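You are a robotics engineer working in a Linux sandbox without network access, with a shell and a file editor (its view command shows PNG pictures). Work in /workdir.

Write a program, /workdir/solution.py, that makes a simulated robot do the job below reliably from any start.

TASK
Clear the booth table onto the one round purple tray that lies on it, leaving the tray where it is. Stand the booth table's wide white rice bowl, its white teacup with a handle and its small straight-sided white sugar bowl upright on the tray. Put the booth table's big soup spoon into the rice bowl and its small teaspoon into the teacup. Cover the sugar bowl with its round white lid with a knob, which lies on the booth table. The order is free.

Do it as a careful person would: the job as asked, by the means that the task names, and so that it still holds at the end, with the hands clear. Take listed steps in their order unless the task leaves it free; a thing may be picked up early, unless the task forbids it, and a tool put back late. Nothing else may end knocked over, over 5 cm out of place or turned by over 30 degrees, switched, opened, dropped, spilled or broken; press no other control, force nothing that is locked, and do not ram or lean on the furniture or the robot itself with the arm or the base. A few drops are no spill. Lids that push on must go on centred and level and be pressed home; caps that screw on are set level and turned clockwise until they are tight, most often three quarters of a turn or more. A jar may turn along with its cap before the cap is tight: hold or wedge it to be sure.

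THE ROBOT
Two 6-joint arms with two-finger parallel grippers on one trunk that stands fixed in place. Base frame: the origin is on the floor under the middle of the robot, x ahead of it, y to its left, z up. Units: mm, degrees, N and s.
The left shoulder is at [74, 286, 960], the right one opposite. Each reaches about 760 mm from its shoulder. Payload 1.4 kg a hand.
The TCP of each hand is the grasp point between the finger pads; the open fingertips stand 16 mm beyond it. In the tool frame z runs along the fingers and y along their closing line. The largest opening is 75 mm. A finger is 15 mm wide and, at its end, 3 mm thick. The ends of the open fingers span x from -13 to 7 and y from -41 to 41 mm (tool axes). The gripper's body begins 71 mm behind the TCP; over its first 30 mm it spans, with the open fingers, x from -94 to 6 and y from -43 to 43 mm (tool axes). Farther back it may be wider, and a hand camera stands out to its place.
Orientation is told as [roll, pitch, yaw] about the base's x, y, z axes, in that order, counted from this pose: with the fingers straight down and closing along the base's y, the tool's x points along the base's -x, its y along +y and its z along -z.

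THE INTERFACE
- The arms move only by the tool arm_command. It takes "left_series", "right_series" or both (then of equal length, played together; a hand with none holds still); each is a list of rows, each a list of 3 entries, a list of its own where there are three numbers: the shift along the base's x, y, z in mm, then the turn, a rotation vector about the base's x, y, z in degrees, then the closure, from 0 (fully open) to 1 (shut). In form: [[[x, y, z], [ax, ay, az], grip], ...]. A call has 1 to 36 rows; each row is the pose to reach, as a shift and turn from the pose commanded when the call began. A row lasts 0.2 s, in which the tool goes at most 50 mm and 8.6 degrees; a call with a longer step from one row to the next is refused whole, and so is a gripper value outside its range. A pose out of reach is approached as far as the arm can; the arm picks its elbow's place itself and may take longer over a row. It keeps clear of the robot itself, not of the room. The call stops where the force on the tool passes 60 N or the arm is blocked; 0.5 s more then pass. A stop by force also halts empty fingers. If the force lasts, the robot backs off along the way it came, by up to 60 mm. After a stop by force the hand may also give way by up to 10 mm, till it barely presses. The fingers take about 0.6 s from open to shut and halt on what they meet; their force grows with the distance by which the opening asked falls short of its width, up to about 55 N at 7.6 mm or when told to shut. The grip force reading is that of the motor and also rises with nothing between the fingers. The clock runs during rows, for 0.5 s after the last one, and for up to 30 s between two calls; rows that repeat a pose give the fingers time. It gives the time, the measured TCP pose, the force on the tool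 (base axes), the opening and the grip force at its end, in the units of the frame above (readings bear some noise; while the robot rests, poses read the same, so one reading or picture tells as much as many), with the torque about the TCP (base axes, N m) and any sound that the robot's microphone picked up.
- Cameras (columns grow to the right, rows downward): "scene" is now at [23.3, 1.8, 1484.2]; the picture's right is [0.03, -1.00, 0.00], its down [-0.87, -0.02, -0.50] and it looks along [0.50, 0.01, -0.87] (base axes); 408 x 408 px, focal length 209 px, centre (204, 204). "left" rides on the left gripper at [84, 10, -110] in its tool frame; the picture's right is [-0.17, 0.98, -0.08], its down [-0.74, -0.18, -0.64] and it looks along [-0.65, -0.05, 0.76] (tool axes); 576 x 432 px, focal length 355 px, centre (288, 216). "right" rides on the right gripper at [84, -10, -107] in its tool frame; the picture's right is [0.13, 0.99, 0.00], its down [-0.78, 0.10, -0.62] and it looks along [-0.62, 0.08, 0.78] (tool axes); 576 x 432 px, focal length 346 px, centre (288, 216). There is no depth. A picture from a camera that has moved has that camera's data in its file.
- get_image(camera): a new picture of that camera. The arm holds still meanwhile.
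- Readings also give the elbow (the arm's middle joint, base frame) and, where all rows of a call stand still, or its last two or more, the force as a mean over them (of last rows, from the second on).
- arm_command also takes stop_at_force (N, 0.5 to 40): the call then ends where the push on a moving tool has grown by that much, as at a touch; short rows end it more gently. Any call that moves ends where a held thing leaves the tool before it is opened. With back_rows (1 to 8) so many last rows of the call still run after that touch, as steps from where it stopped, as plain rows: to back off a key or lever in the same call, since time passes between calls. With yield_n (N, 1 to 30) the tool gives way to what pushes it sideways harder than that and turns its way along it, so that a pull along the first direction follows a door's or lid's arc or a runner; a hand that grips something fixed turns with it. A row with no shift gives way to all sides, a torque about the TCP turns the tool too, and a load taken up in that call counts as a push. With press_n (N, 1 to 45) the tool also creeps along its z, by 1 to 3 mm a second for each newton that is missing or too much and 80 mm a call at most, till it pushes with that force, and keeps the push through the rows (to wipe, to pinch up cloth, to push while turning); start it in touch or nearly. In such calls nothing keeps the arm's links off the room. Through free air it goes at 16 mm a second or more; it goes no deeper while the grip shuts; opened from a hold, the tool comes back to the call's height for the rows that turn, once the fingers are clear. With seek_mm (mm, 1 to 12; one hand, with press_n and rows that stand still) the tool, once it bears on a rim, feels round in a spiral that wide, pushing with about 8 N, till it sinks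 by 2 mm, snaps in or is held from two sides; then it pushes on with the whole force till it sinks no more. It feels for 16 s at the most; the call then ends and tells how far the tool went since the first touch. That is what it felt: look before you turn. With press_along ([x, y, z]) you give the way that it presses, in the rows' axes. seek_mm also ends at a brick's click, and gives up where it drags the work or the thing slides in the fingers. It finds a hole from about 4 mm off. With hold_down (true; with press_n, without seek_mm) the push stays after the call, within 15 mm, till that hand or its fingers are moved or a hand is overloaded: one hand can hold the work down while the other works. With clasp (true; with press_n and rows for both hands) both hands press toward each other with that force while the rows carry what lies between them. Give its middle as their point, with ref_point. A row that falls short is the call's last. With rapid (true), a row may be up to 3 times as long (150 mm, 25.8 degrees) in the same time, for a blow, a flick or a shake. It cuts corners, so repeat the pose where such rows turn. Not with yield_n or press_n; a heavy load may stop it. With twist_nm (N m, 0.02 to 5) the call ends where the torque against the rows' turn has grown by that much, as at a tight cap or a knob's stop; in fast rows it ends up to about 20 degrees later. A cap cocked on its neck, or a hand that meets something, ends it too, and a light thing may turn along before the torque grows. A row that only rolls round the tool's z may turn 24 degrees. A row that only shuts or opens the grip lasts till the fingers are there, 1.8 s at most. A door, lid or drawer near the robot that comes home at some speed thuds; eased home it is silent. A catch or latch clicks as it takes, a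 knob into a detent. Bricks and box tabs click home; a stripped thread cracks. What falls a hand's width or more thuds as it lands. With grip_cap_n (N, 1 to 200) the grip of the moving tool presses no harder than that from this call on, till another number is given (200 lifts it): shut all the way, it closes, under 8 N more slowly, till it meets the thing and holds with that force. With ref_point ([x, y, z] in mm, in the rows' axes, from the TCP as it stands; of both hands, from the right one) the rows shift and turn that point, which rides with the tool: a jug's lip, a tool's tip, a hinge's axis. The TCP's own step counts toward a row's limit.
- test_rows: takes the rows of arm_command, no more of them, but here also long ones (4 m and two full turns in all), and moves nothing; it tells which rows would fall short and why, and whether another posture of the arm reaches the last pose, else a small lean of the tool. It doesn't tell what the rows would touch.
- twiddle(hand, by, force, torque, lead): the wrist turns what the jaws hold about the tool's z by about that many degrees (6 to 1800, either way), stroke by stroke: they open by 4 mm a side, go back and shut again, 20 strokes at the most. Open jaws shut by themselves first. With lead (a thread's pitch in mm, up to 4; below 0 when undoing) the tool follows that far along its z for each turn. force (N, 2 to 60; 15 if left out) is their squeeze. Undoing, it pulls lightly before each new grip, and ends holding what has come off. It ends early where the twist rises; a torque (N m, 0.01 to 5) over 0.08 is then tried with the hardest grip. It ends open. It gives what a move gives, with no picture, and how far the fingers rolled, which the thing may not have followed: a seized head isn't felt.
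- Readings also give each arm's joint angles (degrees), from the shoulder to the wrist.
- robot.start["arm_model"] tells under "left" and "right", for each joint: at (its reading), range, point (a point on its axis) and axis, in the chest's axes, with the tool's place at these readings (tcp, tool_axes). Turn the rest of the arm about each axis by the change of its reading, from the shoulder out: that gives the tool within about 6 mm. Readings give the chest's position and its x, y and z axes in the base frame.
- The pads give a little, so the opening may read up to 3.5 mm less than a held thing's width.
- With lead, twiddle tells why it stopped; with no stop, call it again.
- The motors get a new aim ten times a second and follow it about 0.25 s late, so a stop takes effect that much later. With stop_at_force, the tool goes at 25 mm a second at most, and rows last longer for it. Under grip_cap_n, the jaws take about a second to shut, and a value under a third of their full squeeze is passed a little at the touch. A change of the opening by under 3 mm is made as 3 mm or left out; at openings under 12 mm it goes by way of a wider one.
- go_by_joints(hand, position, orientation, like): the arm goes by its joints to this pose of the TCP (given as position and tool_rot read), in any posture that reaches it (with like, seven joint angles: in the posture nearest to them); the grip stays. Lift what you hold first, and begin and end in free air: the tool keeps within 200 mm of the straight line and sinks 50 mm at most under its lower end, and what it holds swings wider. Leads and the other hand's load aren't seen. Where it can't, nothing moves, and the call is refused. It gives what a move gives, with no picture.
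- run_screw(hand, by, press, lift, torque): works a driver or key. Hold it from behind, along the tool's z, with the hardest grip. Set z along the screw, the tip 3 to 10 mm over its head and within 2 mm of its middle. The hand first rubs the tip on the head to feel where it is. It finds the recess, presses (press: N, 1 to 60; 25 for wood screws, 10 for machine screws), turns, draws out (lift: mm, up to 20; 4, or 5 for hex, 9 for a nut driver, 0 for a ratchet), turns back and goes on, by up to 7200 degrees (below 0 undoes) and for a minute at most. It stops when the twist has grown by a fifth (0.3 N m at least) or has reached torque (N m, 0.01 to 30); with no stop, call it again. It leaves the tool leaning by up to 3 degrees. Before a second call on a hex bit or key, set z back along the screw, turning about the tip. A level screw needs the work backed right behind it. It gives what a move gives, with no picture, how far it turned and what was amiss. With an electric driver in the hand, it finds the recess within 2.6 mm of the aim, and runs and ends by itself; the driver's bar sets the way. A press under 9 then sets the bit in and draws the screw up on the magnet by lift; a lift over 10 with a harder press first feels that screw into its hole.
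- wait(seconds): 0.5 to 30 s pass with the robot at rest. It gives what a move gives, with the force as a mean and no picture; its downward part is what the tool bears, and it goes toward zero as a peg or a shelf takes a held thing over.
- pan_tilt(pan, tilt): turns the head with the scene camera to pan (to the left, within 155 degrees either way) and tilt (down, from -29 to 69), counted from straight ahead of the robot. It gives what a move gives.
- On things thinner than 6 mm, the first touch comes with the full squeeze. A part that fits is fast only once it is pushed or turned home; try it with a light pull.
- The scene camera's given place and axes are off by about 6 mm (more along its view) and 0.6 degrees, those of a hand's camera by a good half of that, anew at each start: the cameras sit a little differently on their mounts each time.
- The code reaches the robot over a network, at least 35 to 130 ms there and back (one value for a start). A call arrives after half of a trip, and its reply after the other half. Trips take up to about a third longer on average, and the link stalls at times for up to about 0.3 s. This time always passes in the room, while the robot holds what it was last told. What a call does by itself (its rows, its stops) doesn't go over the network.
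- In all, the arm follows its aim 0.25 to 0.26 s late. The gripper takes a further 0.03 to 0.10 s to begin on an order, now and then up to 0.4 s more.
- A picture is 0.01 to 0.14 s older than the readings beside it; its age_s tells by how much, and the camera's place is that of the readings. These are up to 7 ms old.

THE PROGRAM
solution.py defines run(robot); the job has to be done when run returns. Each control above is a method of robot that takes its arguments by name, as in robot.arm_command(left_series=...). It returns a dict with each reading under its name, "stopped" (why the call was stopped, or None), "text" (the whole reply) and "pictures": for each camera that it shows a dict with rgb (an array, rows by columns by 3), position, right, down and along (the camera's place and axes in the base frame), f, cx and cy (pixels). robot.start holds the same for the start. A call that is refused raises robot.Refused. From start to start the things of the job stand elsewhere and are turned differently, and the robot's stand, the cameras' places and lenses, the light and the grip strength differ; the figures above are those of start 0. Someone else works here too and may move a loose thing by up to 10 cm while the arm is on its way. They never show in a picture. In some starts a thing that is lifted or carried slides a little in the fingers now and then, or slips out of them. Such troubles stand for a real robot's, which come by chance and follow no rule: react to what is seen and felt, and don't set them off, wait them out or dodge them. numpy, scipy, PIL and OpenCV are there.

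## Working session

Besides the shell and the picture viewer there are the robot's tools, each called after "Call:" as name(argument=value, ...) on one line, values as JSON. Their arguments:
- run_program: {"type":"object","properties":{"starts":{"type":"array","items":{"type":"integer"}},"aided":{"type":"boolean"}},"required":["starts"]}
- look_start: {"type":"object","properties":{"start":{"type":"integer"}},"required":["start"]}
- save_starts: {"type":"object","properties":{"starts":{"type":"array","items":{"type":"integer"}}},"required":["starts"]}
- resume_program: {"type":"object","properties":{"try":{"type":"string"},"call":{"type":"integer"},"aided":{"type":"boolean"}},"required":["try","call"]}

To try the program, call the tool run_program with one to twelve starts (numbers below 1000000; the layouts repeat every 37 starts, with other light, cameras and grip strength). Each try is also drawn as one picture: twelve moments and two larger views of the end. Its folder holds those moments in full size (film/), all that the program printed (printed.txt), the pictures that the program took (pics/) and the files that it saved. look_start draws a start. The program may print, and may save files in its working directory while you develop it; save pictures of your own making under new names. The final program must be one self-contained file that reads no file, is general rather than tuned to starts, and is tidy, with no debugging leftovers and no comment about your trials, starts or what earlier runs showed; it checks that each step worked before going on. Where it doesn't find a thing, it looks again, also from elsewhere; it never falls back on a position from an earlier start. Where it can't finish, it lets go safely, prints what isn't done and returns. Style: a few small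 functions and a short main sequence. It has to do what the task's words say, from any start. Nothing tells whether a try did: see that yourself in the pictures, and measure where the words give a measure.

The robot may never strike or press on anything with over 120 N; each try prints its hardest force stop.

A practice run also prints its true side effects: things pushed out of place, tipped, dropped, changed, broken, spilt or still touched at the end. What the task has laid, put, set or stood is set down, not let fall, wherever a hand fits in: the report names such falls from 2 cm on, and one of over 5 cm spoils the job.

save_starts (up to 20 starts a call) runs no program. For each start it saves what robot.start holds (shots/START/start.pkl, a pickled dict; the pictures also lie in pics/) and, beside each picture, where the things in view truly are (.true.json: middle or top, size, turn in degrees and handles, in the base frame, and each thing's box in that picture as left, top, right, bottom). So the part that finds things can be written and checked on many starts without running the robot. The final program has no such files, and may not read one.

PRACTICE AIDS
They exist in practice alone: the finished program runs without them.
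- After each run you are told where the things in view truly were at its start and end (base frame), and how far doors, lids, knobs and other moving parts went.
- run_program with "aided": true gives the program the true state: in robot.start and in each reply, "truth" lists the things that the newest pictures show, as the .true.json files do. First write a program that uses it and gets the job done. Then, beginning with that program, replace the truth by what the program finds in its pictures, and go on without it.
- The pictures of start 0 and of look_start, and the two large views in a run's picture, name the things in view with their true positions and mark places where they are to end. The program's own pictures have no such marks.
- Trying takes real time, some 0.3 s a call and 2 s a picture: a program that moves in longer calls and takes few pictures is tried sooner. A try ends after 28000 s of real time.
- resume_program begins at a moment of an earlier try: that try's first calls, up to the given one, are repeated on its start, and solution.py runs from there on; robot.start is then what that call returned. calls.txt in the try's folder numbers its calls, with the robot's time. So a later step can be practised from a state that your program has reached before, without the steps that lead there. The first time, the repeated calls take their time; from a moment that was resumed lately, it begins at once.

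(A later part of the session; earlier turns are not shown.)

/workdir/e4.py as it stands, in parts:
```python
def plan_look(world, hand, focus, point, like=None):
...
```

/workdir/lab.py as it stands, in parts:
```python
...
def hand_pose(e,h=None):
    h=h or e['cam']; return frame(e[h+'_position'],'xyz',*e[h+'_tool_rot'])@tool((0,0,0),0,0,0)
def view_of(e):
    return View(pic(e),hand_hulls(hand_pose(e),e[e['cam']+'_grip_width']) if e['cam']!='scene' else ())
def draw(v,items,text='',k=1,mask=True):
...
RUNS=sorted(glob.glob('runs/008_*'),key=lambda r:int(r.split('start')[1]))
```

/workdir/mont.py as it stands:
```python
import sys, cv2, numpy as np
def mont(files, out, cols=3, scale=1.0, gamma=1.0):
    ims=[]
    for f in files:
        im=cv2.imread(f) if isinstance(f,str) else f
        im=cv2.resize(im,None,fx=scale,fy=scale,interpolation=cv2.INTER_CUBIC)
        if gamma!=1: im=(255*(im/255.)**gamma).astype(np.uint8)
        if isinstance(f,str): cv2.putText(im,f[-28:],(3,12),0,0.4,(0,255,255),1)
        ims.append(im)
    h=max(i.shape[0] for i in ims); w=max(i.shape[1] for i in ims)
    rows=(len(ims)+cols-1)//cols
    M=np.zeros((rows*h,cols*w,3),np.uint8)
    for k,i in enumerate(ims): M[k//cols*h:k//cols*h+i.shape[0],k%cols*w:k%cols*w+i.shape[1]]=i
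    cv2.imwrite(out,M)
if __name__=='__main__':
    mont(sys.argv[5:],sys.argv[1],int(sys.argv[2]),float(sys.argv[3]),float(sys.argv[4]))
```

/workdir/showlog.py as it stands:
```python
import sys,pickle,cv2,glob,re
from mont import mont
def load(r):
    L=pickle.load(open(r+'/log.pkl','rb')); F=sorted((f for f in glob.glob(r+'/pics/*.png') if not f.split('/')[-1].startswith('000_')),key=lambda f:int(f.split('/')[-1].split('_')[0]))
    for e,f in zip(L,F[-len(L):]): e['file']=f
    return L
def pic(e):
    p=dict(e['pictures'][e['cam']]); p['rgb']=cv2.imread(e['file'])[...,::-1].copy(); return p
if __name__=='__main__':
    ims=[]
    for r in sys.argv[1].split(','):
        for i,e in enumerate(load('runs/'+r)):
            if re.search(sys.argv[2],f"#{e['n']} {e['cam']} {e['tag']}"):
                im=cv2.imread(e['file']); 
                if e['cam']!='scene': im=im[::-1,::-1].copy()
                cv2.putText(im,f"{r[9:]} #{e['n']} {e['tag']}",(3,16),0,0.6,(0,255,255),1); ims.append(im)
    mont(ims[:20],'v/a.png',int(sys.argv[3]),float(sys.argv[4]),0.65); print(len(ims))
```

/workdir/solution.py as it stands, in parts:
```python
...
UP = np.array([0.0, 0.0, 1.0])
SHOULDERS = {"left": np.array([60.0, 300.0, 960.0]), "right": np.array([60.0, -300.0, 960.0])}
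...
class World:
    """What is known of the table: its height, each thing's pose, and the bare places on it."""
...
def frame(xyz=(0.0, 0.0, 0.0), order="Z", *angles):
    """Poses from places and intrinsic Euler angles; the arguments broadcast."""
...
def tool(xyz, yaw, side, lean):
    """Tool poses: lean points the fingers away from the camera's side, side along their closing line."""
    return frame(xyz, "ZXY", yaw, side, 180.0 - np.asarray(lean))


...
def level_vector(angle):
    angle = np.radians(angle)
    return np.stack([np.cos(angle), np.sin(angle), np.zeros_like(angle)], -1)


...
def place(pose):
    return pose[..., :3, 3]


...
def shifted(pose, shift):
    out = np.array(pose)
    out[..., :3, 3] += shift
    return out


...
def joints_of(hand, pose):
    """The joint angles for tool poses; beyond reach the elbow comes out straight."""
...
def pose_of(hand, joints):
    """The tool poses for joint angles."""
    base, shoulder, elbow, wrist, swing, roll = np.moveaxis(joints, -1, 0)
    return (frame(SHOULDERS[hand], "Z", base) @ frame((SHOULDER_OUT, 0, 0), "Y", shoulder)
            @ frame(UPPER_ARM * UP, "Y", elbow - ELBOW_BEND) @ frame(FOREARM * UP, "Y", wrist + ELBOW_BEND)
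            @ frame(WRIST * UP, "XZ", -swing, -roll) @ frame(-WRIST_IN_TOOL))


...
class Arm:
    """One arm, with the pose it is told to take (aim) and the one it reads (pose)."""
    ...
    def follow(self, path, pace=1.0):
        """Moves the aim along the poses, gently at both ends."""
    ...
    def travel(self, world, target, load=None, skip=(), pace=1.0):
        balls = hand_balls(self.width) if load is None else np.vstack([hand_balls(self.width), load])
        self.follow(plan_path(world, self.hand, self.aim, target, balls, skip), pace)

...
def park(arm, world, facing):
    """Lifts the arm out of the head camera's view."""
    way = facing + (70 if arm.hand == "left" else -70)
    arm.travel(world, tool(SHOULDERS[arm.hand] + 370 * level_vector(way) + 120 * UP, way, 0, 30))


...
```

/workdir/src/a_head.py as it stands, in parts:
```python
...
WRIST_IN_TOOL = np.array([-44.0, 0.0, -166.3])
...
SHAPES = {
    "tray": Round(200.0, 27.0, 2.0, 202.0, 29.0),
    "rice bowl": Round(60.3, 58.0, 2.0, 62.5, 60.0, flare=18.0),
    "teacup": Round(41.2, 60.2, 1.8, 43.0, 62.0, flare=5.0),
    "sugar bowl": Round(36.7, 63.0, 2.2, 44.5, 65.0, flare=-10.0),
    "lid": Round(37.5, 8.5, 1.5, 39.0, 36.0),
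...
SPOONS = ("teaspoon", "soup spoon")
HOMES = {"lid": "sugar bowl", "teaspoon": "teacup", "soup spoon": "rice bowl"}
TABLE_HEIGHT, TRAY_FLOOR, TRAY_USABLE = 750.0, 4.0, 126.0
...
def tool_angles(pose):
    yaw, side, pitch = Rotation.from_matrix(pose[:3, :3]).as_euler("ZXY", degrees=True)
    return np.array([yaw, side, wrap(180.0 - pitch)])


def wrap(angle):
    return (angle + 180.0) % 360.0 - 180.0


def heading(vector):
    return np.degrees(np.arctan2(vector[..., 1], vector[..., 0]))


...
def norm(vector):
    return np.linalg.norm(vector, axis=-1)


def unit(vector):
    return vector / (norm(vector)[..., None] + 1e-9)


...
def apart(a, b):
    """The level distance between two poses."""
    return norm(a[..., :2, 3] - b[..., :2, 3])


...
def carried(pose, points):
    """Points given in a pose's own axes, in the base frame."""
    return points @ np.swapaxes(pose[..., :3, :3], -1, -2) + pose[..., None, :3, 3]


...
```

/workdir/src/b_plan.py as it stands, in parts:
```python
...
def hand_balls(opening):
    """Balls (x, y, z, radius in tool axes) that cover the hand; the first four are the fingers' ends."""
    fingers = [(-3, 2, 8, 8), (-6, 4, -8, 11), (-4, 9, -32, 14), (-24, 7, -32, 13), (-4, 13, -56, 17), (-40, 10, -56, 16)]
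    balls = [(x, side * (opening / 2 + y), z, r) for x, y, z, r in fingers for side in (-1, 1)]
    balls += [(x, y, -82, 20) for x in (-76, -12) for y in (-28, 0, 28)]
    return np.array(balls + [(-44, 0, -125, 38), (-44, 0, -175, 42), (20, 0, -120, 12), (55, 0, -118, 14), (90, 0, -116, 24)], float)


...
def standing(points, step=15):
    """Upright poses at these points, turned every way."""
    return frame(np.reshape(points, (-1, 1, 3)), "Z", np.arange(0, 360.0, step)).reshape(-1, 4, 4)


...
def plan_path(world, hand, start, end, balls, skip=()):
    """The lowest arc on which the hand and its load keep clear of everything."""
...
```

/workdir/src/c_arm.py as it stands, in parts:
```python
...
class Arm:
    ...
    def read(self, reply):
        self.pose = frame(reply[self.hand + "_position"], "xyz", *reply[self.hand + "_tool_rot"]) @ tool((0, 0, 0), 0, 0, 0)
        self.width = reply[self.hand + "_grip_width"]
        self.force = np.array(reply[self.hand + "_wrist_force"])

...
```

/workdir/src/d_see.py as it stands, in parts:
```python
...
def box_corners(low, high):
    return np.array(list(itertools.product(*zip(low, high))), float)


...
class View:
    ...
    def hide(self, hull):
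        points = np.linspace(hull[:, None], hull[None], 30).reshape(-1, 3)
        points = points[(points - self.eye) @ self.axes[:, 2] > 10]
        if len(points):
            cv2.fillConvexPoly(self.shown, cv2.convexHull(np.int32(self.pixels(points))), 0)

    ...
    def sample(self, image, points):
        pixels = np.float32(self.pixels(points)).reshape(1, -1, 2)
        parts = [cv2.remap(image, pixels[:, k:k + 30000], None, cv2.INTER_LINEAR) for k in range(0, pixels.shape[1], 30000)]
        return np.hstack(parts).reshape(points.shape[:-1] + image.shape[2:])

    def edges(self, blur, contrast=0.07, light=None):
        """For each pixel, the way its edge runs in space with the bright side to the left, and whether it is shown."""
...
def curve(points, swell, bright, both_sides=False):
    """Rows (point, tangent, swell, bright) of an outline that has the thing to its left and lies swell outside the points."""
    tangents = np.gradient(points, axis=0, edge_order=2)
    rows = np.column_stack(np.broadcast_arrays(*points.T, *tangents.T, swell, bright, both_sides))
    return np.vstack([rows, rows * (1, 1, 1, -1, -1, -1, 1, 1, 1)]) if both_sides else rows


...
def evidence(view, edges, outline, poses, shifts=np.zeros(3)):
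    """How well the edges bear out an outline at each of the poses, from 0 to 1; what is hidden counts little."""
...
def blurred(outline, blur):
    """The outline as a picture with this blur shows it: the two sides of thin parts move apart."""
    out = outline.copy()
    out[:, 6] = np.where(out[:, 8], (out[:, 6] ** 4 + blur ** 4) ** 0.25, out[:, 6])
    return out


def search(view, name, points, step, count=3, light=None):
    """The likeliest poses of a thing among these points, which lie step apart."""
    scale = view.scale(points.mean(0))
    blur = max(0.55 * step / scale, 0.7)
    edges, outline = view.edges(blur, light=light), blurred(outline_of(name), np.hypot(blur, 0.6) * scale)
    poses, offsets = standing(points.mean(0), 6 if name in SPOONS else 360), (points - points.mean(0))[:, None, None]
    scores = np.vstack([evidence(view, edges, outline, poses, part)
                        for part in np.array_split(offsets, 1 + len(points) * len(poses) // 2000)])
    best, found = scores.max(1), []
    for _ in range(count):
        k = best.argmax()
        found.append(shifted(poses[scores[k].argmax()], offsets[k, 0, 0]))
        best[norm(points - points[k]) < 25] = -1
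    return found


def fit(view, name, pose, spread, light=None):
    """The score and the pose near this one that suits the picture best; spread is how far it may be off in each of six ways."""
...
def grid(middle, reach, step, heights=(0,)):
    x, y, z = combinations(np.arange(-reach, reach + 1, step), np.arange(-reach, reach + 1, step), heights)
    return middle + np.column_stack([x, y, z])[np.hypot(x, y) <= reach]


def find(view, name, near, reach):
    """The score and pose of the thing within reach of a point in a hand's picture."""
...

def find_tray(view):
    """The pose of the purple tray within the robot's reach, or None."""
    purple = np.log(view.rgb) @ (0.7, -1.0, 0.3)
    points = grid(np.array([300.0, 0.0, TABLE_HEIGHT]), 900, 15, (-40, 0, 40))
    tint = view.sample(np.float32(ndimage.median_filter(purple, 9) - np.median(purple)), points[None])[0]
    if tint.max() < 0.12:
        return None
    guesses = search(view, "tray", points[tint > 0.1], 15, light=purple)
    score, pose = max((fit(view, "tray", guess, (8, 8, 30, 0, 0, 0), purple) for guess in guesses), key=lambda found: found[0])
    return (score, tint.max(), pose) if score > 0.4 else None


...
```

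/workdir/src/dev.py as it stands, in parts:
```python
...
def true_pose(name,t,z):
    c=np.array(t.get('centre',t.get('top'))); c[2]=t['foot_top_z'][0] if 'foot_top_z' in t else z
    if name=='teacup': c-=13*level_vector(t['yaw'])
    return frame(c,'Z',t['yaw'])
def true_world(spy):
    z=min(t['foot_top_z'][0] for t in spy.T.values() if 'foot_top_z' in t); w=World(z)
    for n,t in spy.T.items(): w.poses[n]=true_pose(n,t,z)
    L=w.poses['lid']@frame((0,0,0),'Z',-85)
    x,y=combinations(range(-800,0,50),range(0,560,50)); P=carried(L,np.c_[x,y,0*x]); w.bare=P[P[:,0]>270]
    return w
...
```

View /workdir/v/a.png

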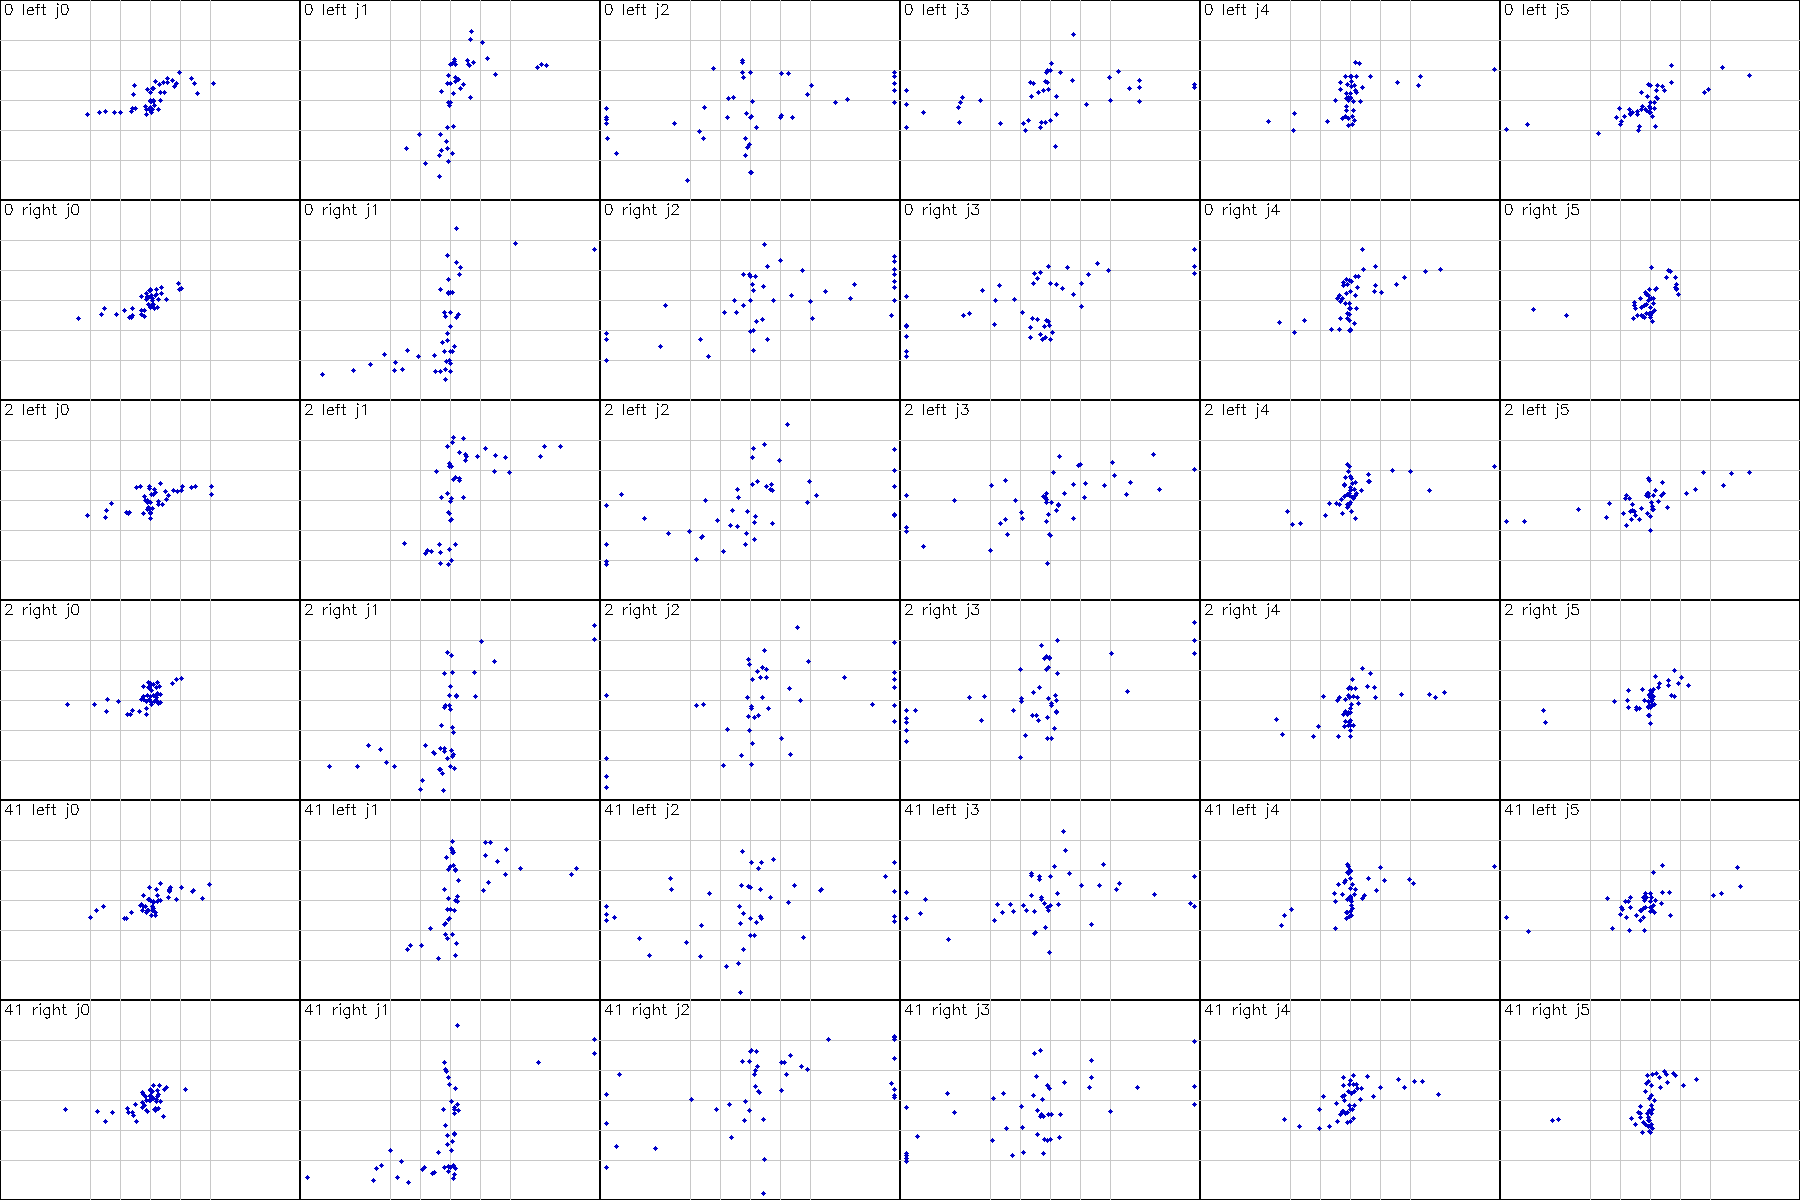

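```bash
cd /workdir && cat > e5.py <<'E'
LAG=np.array([0.22,0.8,0.4,0.3,0.33,0.3])
def ease(a,target,ease_cost=None):
    now,aim=joints_of(a.hand,a.pose),joints_of(a.hand,a.aim)
    if ease_cost is None: step=joints_of(a.hand,target)-now
    else:
        J=(place(pose_of(a.hand,now+0.1*np.eye(6)))-place(a.pose)).T/0.1*ease_cost*np.array([[1],[1],[1 if ease_cost[1] else 0]])
        step=ease_cost*(J.T@np.linalg.solve(J@J.T+0.01*np.eye(3),place(target)-place(a.pose)))
    w=np.clip(np.abs(step)/0.15,0,1); lead=w*np.sign(step)*LAG+(1-w)*(aim-now)
    a.follow(pose_of(a.hand,now+step+lead)[None],0.1)
def main(robot):
    rng=np.random.default_rng(1)
    arms={h:Arm(robot,h) for h in SHOULDERS}
    for a in arms.values(): park(a,World(990),0)
    for h,r,lean,yaw in (('right',600,40,0),('left',480,15,30)):
        a=arms[h]; way=20 if h=='right' else -25; E=[]
        T=tool(SHOULDERS[h]*(1,1,0)+r*level_vector(way)+880*UP,way+yaw,0,lean)
        a.travel(World(800),T)
        for k in range(7):
            G=shifted(T,rng.normal(0,12,3)); e=[]; err=lambda: e.append((place(a.pose)-place(G))@frame((0,0,0),'Z',way)[:3,:3])
            ease(a,G); err(); ease(a,G); err()
            for _ in range(2): ease(a,G,np.array([0,0,0,1,1,0])); err()
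            G=shifted(G,-10*UP); ease(a,G,np.array([0,1,0,1,1,0])); err()
            for _ in range(2): ease(a,G,np.array([0,0,0,1,1,0])); err()
            E.append(e)
        print(h,*np.sqrt((np.array(E)**2).mean(0))); print('  mean',*np.array(E).mean(0))
        park(a,World(800),0)
E
cat src/{a_head,b_plan,c_arm,dev}.py e5.py > solution.py
```

```text
(no output)
```

Call:
run_program(starts=[0,2,41], aided=true)

```text
start 0: the program ran to its end; ended at 173 s after 104 calls; force stops 0; side effects: none; picture: runs/011_start0/film.png
truly, at the start (base frame, mm): used rice bowl middle [500.0, -204.0, 779.0], turned -30.0 degrees; tray top [746.0, -49.0, 753.0], turned 61.0 degrees; used teacup middle [350.0, -115.0, 780.0], turned 103.0 degrees; sugar bowl middle [444.0, 28.0, 782.0], turned 61.0 degrees; sugar bowl lid middle [596.0, -339.0, 768.0], turned 43.0 degrees; used soup spoon middle [543.0, 274.0, 759.0], turned -132.0 degrees; teaspoon middle [264.0, 190.0, 757.0], turned -174.0 degrees; ordering sticker middle [599.0, -369.0, 750.0], turned -42.0 degrees
truly, at the end (base frame, mm): used rice bowl middle [500.0, -204.0, 779.0], turned -30.0 degrees; tray top [746.0, -49.0, 753.0], turned 61.0 degrees; used teacup middle [350.0, -115.0, 780.0], turned 103.0 degrees; sugar bowl middle [444.0, 28.0, 782.0], turned 61.0 degrees; sugar bowl lid middle [596.0, -339.0, 768.0], turned 43.0 degrees; used soup spoon middle [543.0, 274.0, 759.0], turned -132.0 degrees; teaspoon middle [264.0, 190.0, 757.0], turned -174.0 degrees
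right [1.1 0.4 2.3] [0.6 0.6 2. ] [2.9 0.6 2.5] [1.3 0.8 2.9] [1.4 0.8 2.9] [1.  0.8 1. ] [1.4 0.6 1.1]
  mean [-0.9 -0.2 -1.9] [-0.3  0.2 -1.7] [ 0.7 -0.3 -1.1] [-0.4  0.3 -1.9] [ 1.3 -0.1  2.5] [-0.3 -0.2  0. ] [0.7 0.2 0.2]
left [0.7 0.7 2.1] [0.8 0.3 2.3] [2.1 1.1 2.3] [2.1 0.4 3.3] [2.4 0.3 2.8] [1.2 0.3 3.2] [0.9 0.3 3.4]
  mean [-0.6 -0.2 -1.8] [-0.7  0.1 -1.7] [ 1.2 -0.2 -0.2] [ 0.7 -0.   0.7] [0.3 0.  0.7] [ 0.3  0.  -1.7] [ 0.4  0.1 -2.3]

start 2: the program ran to its end; ended at 171 s after 104 calls; force stops 0; side effects: none; picture: runs/011_start2/film.png
truly, at the start (base frame, mm): used rice bowl middle [496.0, -242.0, 782.0], turned 135.0 degrees; tray top [772.0, -111.0, 756.0], turned 21.0 degrees; used teacup middle [342.0, -109.0, 783.0], turned -46.0 degrees; sugar bowl middle [411.0, 6.0, 785.0], turned 30.0 degrees; sugar bowl lid middle [599.0, -382.0, 771.0], turned 39.0 degrees; used soup spoon middle [606.0, 233.0, 761.0], turned 64.0 degrees; teaspoon middle [198.0, 188.0, 759.0], turned 153.0 degrees
truly, at the end (base frame, mm): used rice bowl middle [496.0, -242.0, 782.0], turned 135.0 degrees; tray top [772.0, -111.0, 756.0], turned 21.0 degrees; used teacup middle [342.0, -109.0, 783.0], turned -46.0 degrees; sugar bowl middle [411.0, 6.0, 785.0], turned 30.0 degrees; sugar bowl lid middle [599.0, -382.0, 771.0], turned 39.0 degrees; used soup spoon middle [606.0, 233.0, 761.0], turned 64.0 degrees; teaspoon middle [198.0, 188.0, 759.0], turned 153.0 degrees
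right [0.6 0.6 2.4] [0.8 1.4 1.9] [2.8 1.2 3.9] [1.1 0.4 1.7] [1.2 0.6 2.3] [0.8 0.6 2.1] [0.8 1.  2.2]
  mean [-0.2  0.2 -1.9] [-0.2 -0.7 -1.5] [-1.5  0.5 -2.4] [ 0.3 -0.3 -1.1] [0.3 0.4 0.2] [ 0.1 -0.  -1.3] [-0.2  0.3 -1.8]
left [0.9 0.9 1.8] [1.  0.8 1.4] [3.1 1.  1.8] [2.6 0.4 4.6] [1.9 0.4 2.4] [1.  0.6 2.5] [1.4 0.5 3.8]
  mean [-0.5  0.2 -1.7] [-0.9 -0.3 -0.9] [ 2.9  0.1 -0.5] [-1.2 -0.  -2.6] [ 1.5 -0.   0.6] [-0.5  0.4 -0.6] [ 0.9 -0.2 -0.7]

start 41: the program ran to its end; ended at 175 s after 104 calls; force stops 0; side effects: none; picture: runs/011_start41/film.png
truly, at the start (base frame, mm): used rice bowl middle [426.0, -157.0, 770.0], turned 37.0 degrees; tray top [727.0, -4.0, 744.0], turned 34.0 degrees; used teacup middle [277.0, 53.0, 771.0], turned -179.0 degrees; sugar bowl middle [378.0, 170.0, 773.0], turned 1.0 degrees; sugar bowl lid middle [594.0, -280.0, 759.0], turned 46.0 degrees; used soup spoon middle [591.0, 306.0, 749.0], turned -103.0 degrees; teaspoon middle [224.0, 247.0, 747.0], turned -146.0 degrees; ordering sticker middle [598.0, -310.0, 740.0], turned -38.0 degrees
truly, at the end (base frame, mm): used rice bowl middle [426.0, -157.0, 770.0], turned 37.0 degrees; tray top [727.0, -4.0, 744.0], turned 34.0 degrees; used teacup middle [277.0, 53.0, 771.0], turned -179.0 degrees; sugar bowl middle [378.0, 170.0, 773.0], turned 1.0 degrees; sugar bowl lid middle [594.0, -280.0, 759.0], turned 46.0 degrees; used soup spoon middle [591.0, 306.0, 749.0], turned -103.0 degrees; teaspoon middle [224.0, 247.0, 747.0], turned -146.0 degrees
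right [0.7 0.5 2. ] [0.4 0.6 1.8] [0.9 0.6 2.1] [1.5 0.5 1.9] [1.5 0.9 2.8] [1.5 1.8 2.6] [1.4 0.8 2.8]
  mean [-0.   0.2 -1.8] [-0.2 -0.1 -1.2] [ 0.2  0.1 -1. ] [-0.5  0.1 -0.8] [ 0.   0.1 -0.1] [-0.3 -0.1 -2.4] [ 0.5  0.1 -2.5]
left [1.6 0.7 1.6] [1.  0.6 1.4] [2.4 0.6 1.8] [0.7 0.8 2.8] [0.8 0.7 2.5] [0.9 0.4 3.1] [2.  0.5 4.4]
  mean [-0.2 -0.3 -1.2] [-0.1  0.3 -0.7] [-0.8 -0.4 -0.7] [-0.5  0.3 -1.4] [ 0.2 -0.5 -1.5] [-0.3  0.1 -2.6] [ 1.1 -0.4 -3.4]
```

```bash
cd /workdir && grep -n "" runs/008_start26/calls.txt | sed -n 29,31p | cut -c1-300; cat > q.py <<'E'
from lab import *
exec(open('e4.py').read().split('def run')[0])
L=load('runs/008_start26'); e=L[-1]
class S: T=e['T']
w=true_world(S); P=hand_pose(e); c=pic(e); ray=c['along']-0.23*c['down']
focus=carried(np.linalg.inv(P),np.array([c['position'],c['position']+290*unit(ray)]))
c,look=plan_look(w,'right',focus,place(w.poses['teaspoon'])+10*UP); print(c,place(look),tool_angles(look))
way=-99.3; p=tool(SHOULDERS['right']+370*level_vector(way)+120*UP,way,0,30)
path=plan_path(w,'right',p,look,hand_balls(75))
for q in path[::4]: print(place(q),tool_angles(q),joints_of('right',q))
Q=frame([539.4, -386.4, 982.0],'xyz',13.2, -4.0, -63.7)@tool((0,0,0),0,0,0); print(joints_of('right',Q),tool_angles(Q))
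E
python3 q.py
```

```text
29:29 61.4 s arm_command
30:30 67.8 s arm_command
31:31 67.9 s get_image
0.007892511265315427 [452.7  15.3 925.4] [-75.   0. -20.]
[   0.2 -665.1 1080. ] [-99.3   0.   30. ] [-99.3   6.9  76.5  66.7   0.    0. ]
[   0.2 -665.1 1080. ] [-99.3   0.   30. ] [-99.3   6.9  76.5  66.7   0.    0. ]
[   0.2 -665.1 1080. ] [-99.3   0.   30. ] [-99.3   6.9  76.5  66.7   0.    0. ]
[  76.3 -681.  1066.8] [-97.2   0.   25.7] [-86.7  13.2  70.7  70.7  -4.6  -9.6]
[ 156.3 -680.7 1053.7] [-95.2   0.   21.5] [-74.8  20.2  63.5  76.   -7.3 -19.1]
[ 236.8 -663.4 1040.5] [-93.1   0.   17.2] [-63.5  27.8  55.   82.1  -8.4 -28.4]
[ 318.7 -634.9 1027.8] [-91.    1.1  14.4] [-52.8  35.7  45.2  87.   -8.  -37.5]
[ 413.  -603.6 1016.5] [-88.6   6.6  15. ] [-42.3  44.3  33.5  87.   -6.3 -46.3]
[ 489.9 -539.9  948.6] [-86.7   5.5   8.4] [-32.1  56.7  27.   87.   -3.6 -54.7]
[ 534.2 -449.7  931.3] [-84.7   6.1   3.3] [-22.   59.1  27.   87.   -0.2 -62.8]
[ 559.9 -351.1  917.1] [-82.7   5.8  -2. ] [-11.8  61.2  27.   87.    3.8 -70.9]
[ 565.4 -247.9  905.6] [-80.7   4.3  -7.5] [ -1.6  63.2  27.   87.    8.1 -79. ]
[ 539.7 -145.8  949. ] [-78.6   5.2 -12.3] [  8.8  55.8  32.6  87.   12.5 -87.4]
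[489.  -52.8 935.3] [-76.6   0.  -16.8] [ 19.5  50.8  46.5  80.9  16.7 -96.3]
[452.7  15.3 925.4] [-75.  -0. -20.] [  27.8   47.5   55.9   72.1   19.5 -103.6]
[452.7  15.3 925.4] [-75.  -0. -20.] [  27.8   47.5   55.9   72.1   19.5 -103.6]
[-16.1  53.1  27.2  87.3   6.  -47.8] [-62.8  13.2   4.1]
```

```bash
cd /workdir && python3 - <<'E'
s=open('src/d_see.py').read()
s=s[:s.index('def find_tray')]+'''def find_tray(view, points, spread):
    """The score and pose of the purple tray, whose middle is near one of the points."""
    purple = np.log(view.rgb) @ (0.7, -1.0, 0.3)
    guesses = search(view, "tray", points, 15, light=purple)
    return max((fit(view, "tray", guess, spread, purple) for guess in guesses), key=lambda found: found[0])


def turn_by_handle(view, cup):
    """The score of the teacup's handle, and the cup's pose with its x axis along the handle."""
    scale = view.scale(place(cup))
    outline = blurred(curve(np.linspace((48, 0, 52), (64, 0, 48), 8), 4.0, 1, True), 1.3 * scale)
    poses = cup @ frame((0, 0, 0), "Z", np.arange(0, 360, 1.5))
    scores = evidence(view, view.edges(1.2), outline, poses)
    return scores.max(), poses[scores.argmax()]


def marks_in(view):
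    """How much each pixel stands out from its surroundings, from 0 to 1."""
    ground = np.log(cv2.medianBlur(np.uint8(view.rgb - 4), 17) + 4.0)
    square = ((np.log(view.rgb) - ground) ** 2).mean(2)
    return np.float32(square / (square + 0.25 ** 2))


def round_spots(view, name, points, count):
    """The likeliest scores and poses of a dish or the lid in the head's picture."""
    if name == "lid":
        light = view.sample(ndimage.uniform_filter(view.light, 7), points + 15 * UP)
        points = points[light >= np.percentile(light, 75)]
    found = [fit(view, name, guess, (3, 3, 0, 0, 0, 0)) for guess in search(view, name, points, 5, count)]
    return sorted(found, key=lambda found: -found[0])


def spoon_spots(view, name, points, count):
    """The likeliest scores and poses of a spoon in the head's picture: a thin mark with a head, on plain ground."""
    shape, marks = SHAPES[name], marks_in(view) * view.shown
    head, ring = np.array([shape.length / 2 - shape.head[0], 0, 8]), level_vector(np.arange(0, 360, 60.0))
    handle = np.linspace((5 - shape.length / 2, 0, 8), head - (shape.head[0] + 10, 0, 0), 10)
    body = np.vstack([handle, head + 0.55 * ring * (*shape.head, 0)])
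    ground = np.vstack([handle[::2] + (0, 20, 0), handle[::2] - (0, 20, 0), handle[0] - (25, 0, 0),
                        head + ring[[0, 1, 2, 4, 5]] * (shape.head[0] + 20, shape.head[1] + 20, 0)])
    points = points[view.sample(ndimage.maximum_filter(marks, 3), points + 8 * UP) > 0.4]
    poses = standing(points, 9)
    scores = view.sample(marks, carried(poses, body)).mean(1)
    poses, scores = poses[scores > 0.2], scores[scores > 0.2]
    around = carried(poses, ground)
    light, shown = view.sample(view.light, around), view.sample(view.shown, around) + 1e-3
    usual = np.average(light, 1, shown)
    scores -= view.sample(marks, around).mean(1) + 2 * np.average(np.abs(light - usual[:, None]), 1, shown)
    scores -= np.maximum(np.abs(usual - np.median(view.light)) - 0.6, 0)
    return [(scores[k], poses[k]) for k in peaks(place(poses), scores, 70, count)]
'''
s=s.replace('''    best, found = scores.max(1), []
    for _ in range(count):
        k = best.argmax()
        found.append(shifted(poses[scores[k].argmax()], offsets[k, 0, 0]))
        best[norm(points - points[k]) < 25] = -1
    return found
''','''    return [shifted(poses[scores[k].argmax()], offsets[k, 0, 0]) for k in peaks(points, scores.max(1), 25, count)]
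''')
s=s.replace('''def search(view''','''def peaks(points, scores, spacing, count):
    """The indices of the best points that keep this spacing."""
    found, left = [], np.argsort(-scores)
    while len(left) and len(found) < count:
        found.append(left[0])
        left = left[norm(points[left] - points[left[0]]) > spacing]
    return found


def search(view''')
open('src/d_see.py','w').write(s)
E
cat > t_scene.py <<'E'
from lab import *
ims=[]
for r in RUNS:
    L=load(r); e=L[0]; v=view_of(e); t=time.time(); z=e['T']['teacup']['foot_top_z'][0]
    for h in SHOULDERS:
        J=[SHOULDERS[h],np.array(e[h+'_elbow']),carried(hand_pose(e),WRIST_IN_TOOL[None]*1.4)[0],place(hand_pose(e))]
        for a,b in zip(J,J[1:]): v.hide(np.vstack([box_corners(a-40,a+40),box_corners(b-40,b+40)]))
    s,P=find_tray(v,grid(np.array([300.0, 0.0, TABLE_HEIGHT]), 900, 15, (-40, 0, 40)),(8,8,30,0,0,0)); off=place(P)-place(true_pose('tray',e['T']['tray'],z)); print(r[14:],'tray %.2f'%(s),off,'%.1fs'%(time.time()-t)); items=[('tray',P,(0,255,0))]
    pts=grid(place(P),760,5); pts=pts[np.min([norm((pts-S)[:,:2]) for S in SHOULDERS.values()],0)<740]
    for n in tuple(HOMES):
        t=time.time(); F=(spoon_spots if n in SPOONS else round_spots)(v,n,pts,5)
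        T=true_pose(n,L[1]['T'].get(n) or L[-1]['T'][n],z)
        k=int(np.argmin([apart(T,p) for s,p in F]))
        print('   %-10s'%n,' '.join(('[%.2f]' if apart(T,p)<55 else '%.2f')%s for s,p in F),place(F[k][1])-place(T)-off,'yaw %.0f'%wrap(heading(F[k][1][:3,0])-heading(T[:3,0])) if n in SPOONS else '','%.1fs'%(time.time()-t))
        items+=[(n,p,(0,255,0) if n!='teaspoon' else (0,0,255)) for s,p in F[:4 if n=='teaspoon' else 1]]
    ims.append(draw(v,items,r[14:],2)[200:650,100:700])
    for e in L:
        if e['tag'] in('teacup far','sugar bowl far'):
            n=e['tag'][:-4]; T=true_pose(n,e['T'][n],0); v=view_of(e); s,P=find(v,'teacup',place(T),20); h,P=turn_by_handle(v,P)
            print('   as cup:',n,'%.2f dz %.0f handle %.2f yaw %.0f'%(s,P[2,3]-T[2,3],h,wrap(heading(P[:3,0])-heading(T[:3,0]))),'as sugar %.2f'%find(v,'sugar bowl',place(T),20)[0],'as lid %.2f'%find(v,'lid',place(T),100)[0],'as spoon %.2f'%find(v,'teaspoon',place(T),100)[0])
mont(ims,'v/a.png',3,1)
E
python3 t_scene.py
```

```text
Traceback (most recent call last):
  File "/workdir/t_scene.py", line 6, in <module>
    J=[SHOULDERS[h],np.array(e[h+'_elbow']),carried(hand_pose(e),WRIST_IN_TOOL[None]*1.4)[0],place(hand_pose(e))]
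                                                    ~~~~~~~~~^^^
  File "/workdir/lab.py", line 8, in hand_pose
    h=h or e['cam']; return frame(e[h+'_position'],'xyz',*e[h+'_tool_rot'])@tool((0,0,0),0,0,0)
                                  ~^^^^^^^^^^^^^^^
KeyError: 'scene_position'
```

View /workdir/v/a.png

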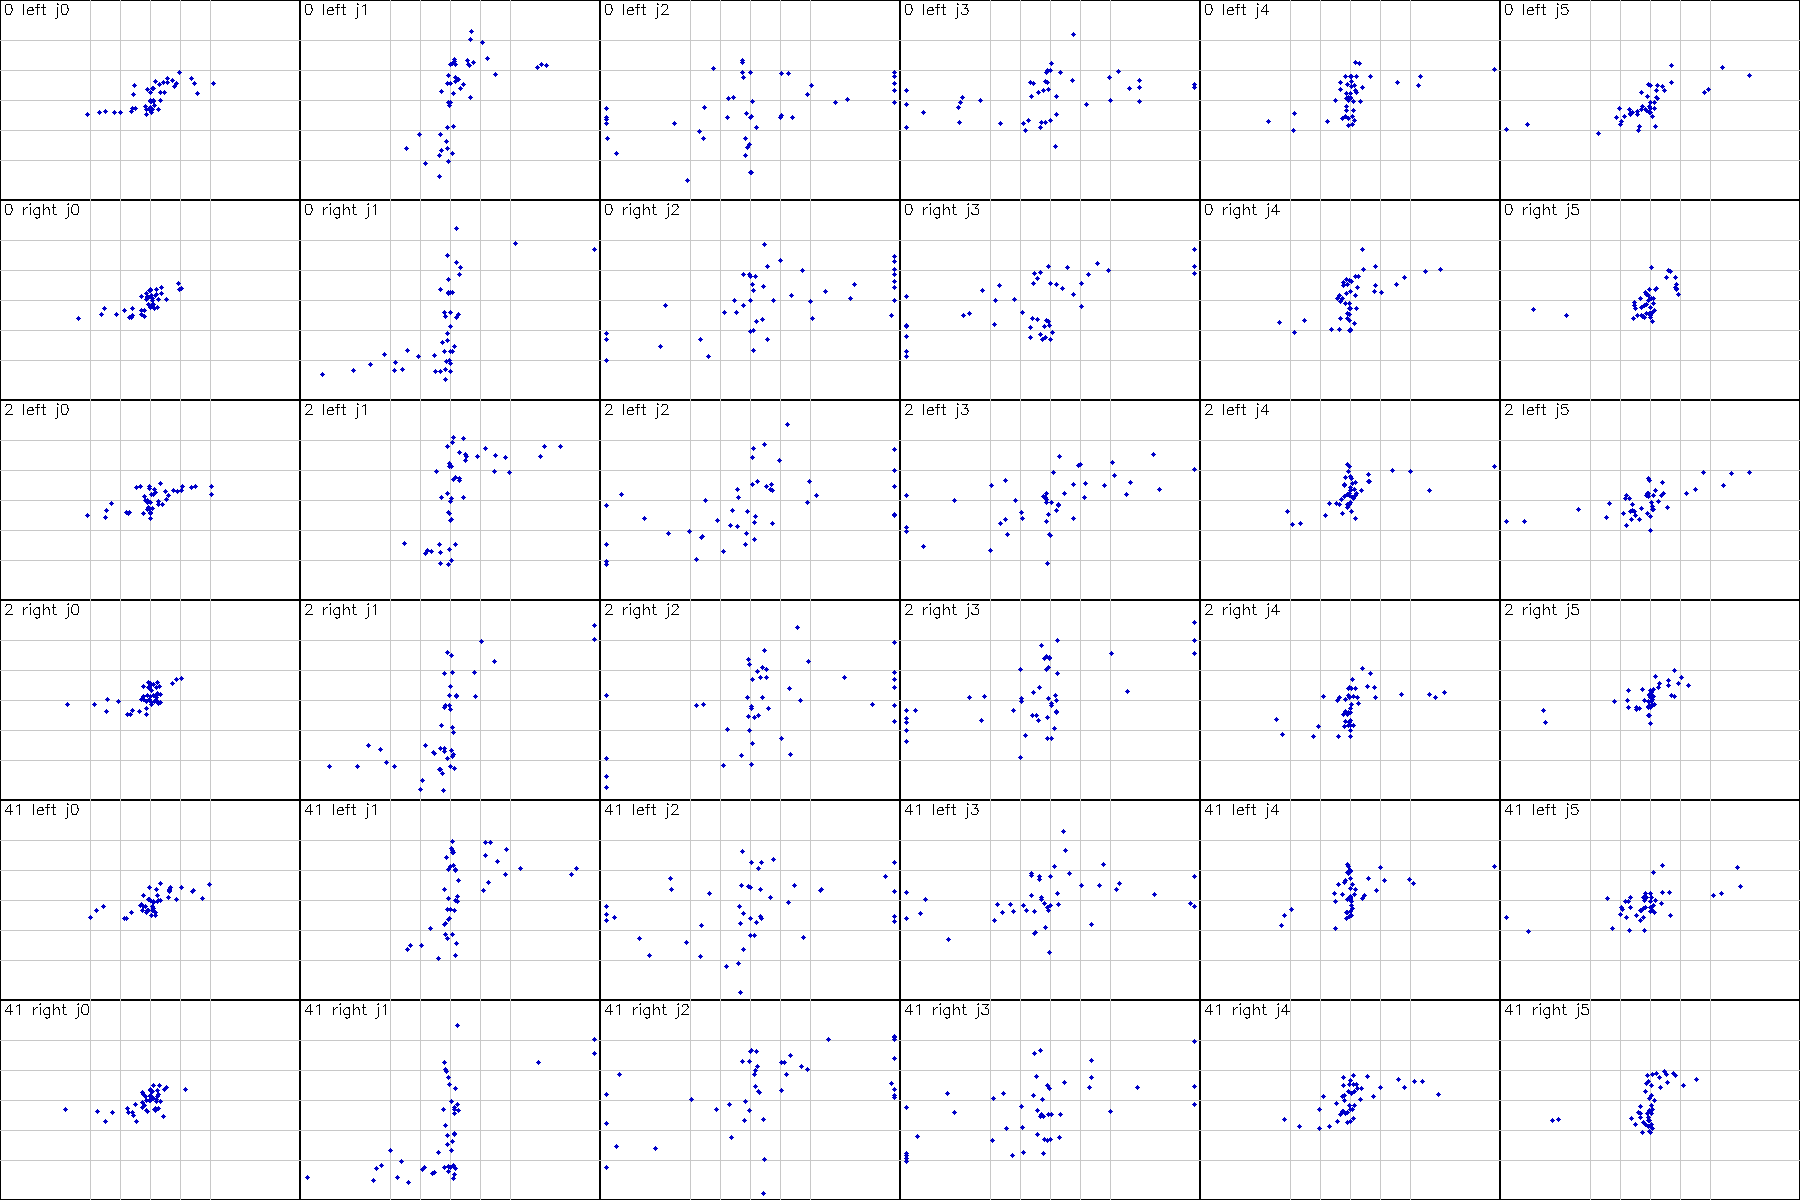

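```bash
cd /workdir && sed -i 's/hand_pose(e),WRIST/hand_pose(e,h),WRIST/; s/place(hand_pose(e))\]/place(hand_pose(e,h))]/' t_scene.py && python3 t_scene.py
```

```text
1 tray 0.66 [ -0.2 -10.5 -17.6] 0.4s
   lid        [0.71] 0.44 0.40 0.38 0.36 [ 2.9 -4.2  0. ]  0.6s
   teaspoon   0.62 0.53 0.50 0.49 0.43 [262. 159.   0.] yaw -14 1.1s
   soup spoon [0.60] 0.46 0.45 0.39 0.26 [3. 9. 0.] yaw 5 0.7s
   as cup: teacup 0.82 dz 8 handle 0.73 yaw -2 as sugar 0.63 as lid 0.28 as spoon 0.41
   as cup: sugar bowl 0.85 dz -24 handle 0.30 yaw 102 as sugar 0.86 as lid 0.30 as spoon 0.53
2 tray 0.71 [ -2.2   2.1 -22.8] 0.4s
   lid        [0.69] 0.54 0.49 0.39 0.39 [ 7.3 -6.3 -1. ]  0.5s
   teaspoon   0.55 0.51 0.44 0.39 0.37 [379. -24.   0.] yaw -81 1.1s
   soup spoon [0.67] 0.43 0.36 0.29 0.26 [11.  6.  0.] yaw -1 0.8s
   as cup: teacup 0.79 dz 20 handle 0.75 yaw -4 as sugar 0.26 as lid 0.32 as spoon 0.38
   as cup: sugar bowl 0.87 dz -15 handle 0.34 yaw -111 as sugar 0.85 as lid 0.29 as spoon 0.33
3 tray 0.67 [  1.8  -2.7 -20.3] 0.4s
   lid        [0.68] 0.50 0.46 0.46 0.44 [ 1.8 -1.8  0. ]  0.5s
   teaspoon   0.59 0.57 [0.55] 0.52 0.46 [-2.  8.  0.] yaw 1 0.9s
   soup spoon [0.61] 0.49 0.43 0.43 0.38 [14. 13.  0.] yaw 4 0.6s
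   as cup: teacup 0.80 dz 17 handle 0.75 yaw -0 as sugar 0.26 as lid 0.29 as spoon 0.34
   as cup: sugar bowl 0.85 dz -15 handle 0.25 yaw -146 as sugar 0.85 as lid 0.27 as spoon 0.45
4 tray 0.66 [ -6.   -0.9 -25.1] 0.3s
   lid        [0.67] 0.47 0.45 0.42 0.36 [ 2.3 -6.7 -1. ]  0.5s
   teaspoon   0.58 0.57 0.53 0.46 0.45 [373.  64.   0.] yaw 47 1.0s
   soup spoon [0.64] 0.44 0.40 0.37 0.35 [6. 5. 0.] yaw 4 0.7s
   as cup: teacup 0.77 dz 19 handle 0.69 yaw 1 as sugar 0.26 as lid 0.34 as spoon 0.32
   as cup: sugar bowl 0.83 dz -24 handle 0.55 yaw -63 as sugar 0.85 as lid 0.27 as spoon 0.36
6 tray 0.70 [ 9.4  8.6 -5. ] 0.4s
   lid        [0.64] 0.42 0.37 0.36 0.31 [ 2.7 -1.5 -1. ]  0.5s
   teaspoon   0.60 0.55 0.52 0.48 0.46 [138.  94.   0.] yaw -70 1.0s
   soup spoon [0.54] 0.47 0.43 0.40 0.33 [-1.  6.  0.] yaw 4 0.9s
   as cup: teacup 0.81 dz 16 handle 0.71 yaw -2 as sugar 0.60 as lid 0.34 as spoon 0.32
   as cup: sugar bowl 0.86 dz -14 handle 0.34 yaw -110 as sugar 0.82 as lid 0.28 as spoon 0.40
7 tray 0.63 [15.  16.1 -8.4] 0.4s
   lid        [0.62] 0.47 0.42 0.42 0.35 [10.6 -9.  -1. ]  0.5s
   teaspoon   0.59 0.50 0.49 0.45 0.45 [ 299. -233.    0.] yaw 78 0.9s
   soup spoon [0.44] 0.43 0.36 0.36 0.33 [-1. -3.  0.] yaw -2 0.7s
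   as cup: teacup 0.81 dz 9 handle 0.65 yaw -1 as sugar 0.65 as lid 0.24 as spoon 0.45
   as cup: sugar bowl 0.82 dz -25 handle 0.39 yaw -141 as sugar 0.85 as lid 0.28 as spoon 0.36
9 tray 0.65 [-6.2  8.2  4.7] 0.3s
   lid        [0.59] 0.49 0.43 0.40 0.37 [18.6  7.6 -1. ]  0.5s
   teaspoon   [0.58] 0.55 0.54 0.49 0.49 [0. 7. 0.] yaw -4 0.9s
   soup spoon [0.53] 0.42 0.42 0.42 0.38 [ 8. -4.  0.] yaw -2 0.7s
   as cup: teacup 0.75 dz 3 handle 0.75 yaw -0 as sugar 0.26 as lid 0.38 as spoon 0.35
   as cup: sugar bowl 0.83 dz -26 handle 0.44 yaw -73 as sugar 0.80 as lid 0.37 as spoon 0.36
10 tray 0.65 [18.1  6.9 -9.5] 0.4s
   lid        [0.66] 0.64 0.64 0.42 0.39 [ 0.5 -3.5  0. ]  0.5s
   teaspoon   0.58 0.57 0.54 0.49 0.49 [342. 179.   0.] yaw 132 1.3s
   soup spoon [0.46] 0.45 0.44 0.42 0.33 [-1. 12.  0.] yaw -10 1.0s
   as cup: teacup 0.81 dz 13 handle 0.81 yaw 1 as sugar 0.36 as lid 0.35 as spoon 0.34
   as cup: sugar bowl 0.83 dz -24 handle 0.47 yaw 143 as sugar 0.85 as lid 0.25 as spoon 0.38
13 tray 0.68 [  3.1 -14.  -20. ] 0.3s
   lid        [0.64] 0.40 0.39 0.38 0.34 [ 2.7 -5.3 -1. ]  0.5s
   teaspoon   0.67 0.65 0.52 0.46 0.43 [282.  14.   0.] yaw -126 0.9s
   soup spoon [0.69] 0.44 0.40 0.35 0.34 [-1.  2.  0.] yaw 3 0.7s
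   as cup: teacup 0.12 dz -8 handle 0.34 yaw 165 as sugar 0.31 as lid 0.28 as spoon 0.36
   as cup: sugar bowl 0.84 dz -20 handle 0.33 yaw -63 as sugar 0.84 as lid 0.25 as spoon 0.47
15 tray 0.67 [ 14.1 -11.8 -24.7] 0.4s
   lid        [0.61] 0.47 0.47 0.47 0.37 [-0.5 -5.2  0. ]  0.5s
   teaspoon   0.63 0.62 [0.55] 0.49 0.34 [0. 7. 0.] yaw 2 0.8s
   soup spoon [0.63] 0.45 0.43 0.43 0.26 [1. 1. 0.] yaw 3 0.6s
   as cup: teacup 0.78 dz 2 handle 0.76 yaw 1 as sugar 0.57 as lid 0.38 as spoon 0.34
   as cup: sugar bowl 0.26 dz 5 handle 0.52 yaw -23 as sugar 0.86 as lid 0.21 as spoon 0.39
20 tray 0.63 [  3.9 -16.1  -3.5] 0.4s
   lid        0.39 0.37 0.33 0.33 0.28 [ 34.9 135.3   0. ]  0.5s
   teaspoon   0.56 [0.49] 0.47 0.45 0.38 [-1.  5.  0.] yaw 2 0.4s
   soup spoon 0.51 0.38 0.37 0.37 [0.36] [5. 0. 0.] yaw 2 0.4s
   as cup: teacup 0.69 dz 18 handle 0.64 yaw -5 as sugar 0.23 as lid 0.31 as spoon 0.35
   as cup: sugar bowl 0.85 dz -27 handle 0.49 yaw -161 as sugar 0.84 as lid 0.30 as spoon 0.38
26 tray 0.66 [ 5.1  2.4 -6.1] 0.4s
   lid        [0.66] 0.48 0.45 0.35 0.32 [ 6.6 -9.3  0. ]  0.5s
   teaspoon   0.60 0.54 [0.48] 0.48 0.42 [1. 5. 0.] yaw 6 0.7s
   soup spoon 0.47 0.44 [0.43] 0.36 0.35 [10. -1.  0.] yaw -3 0.6s
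   as cup: teacup 0.80 dz 6 handle 0.69 yaw 2 as sugar 0.71 as lid 0.29 as spoon 0.32
   as cup: sugar bowl 0.84 dz -25 handle 0.25 yaw 53 as sugar 0.86 as lid 0.29 as spoon 0.36
```

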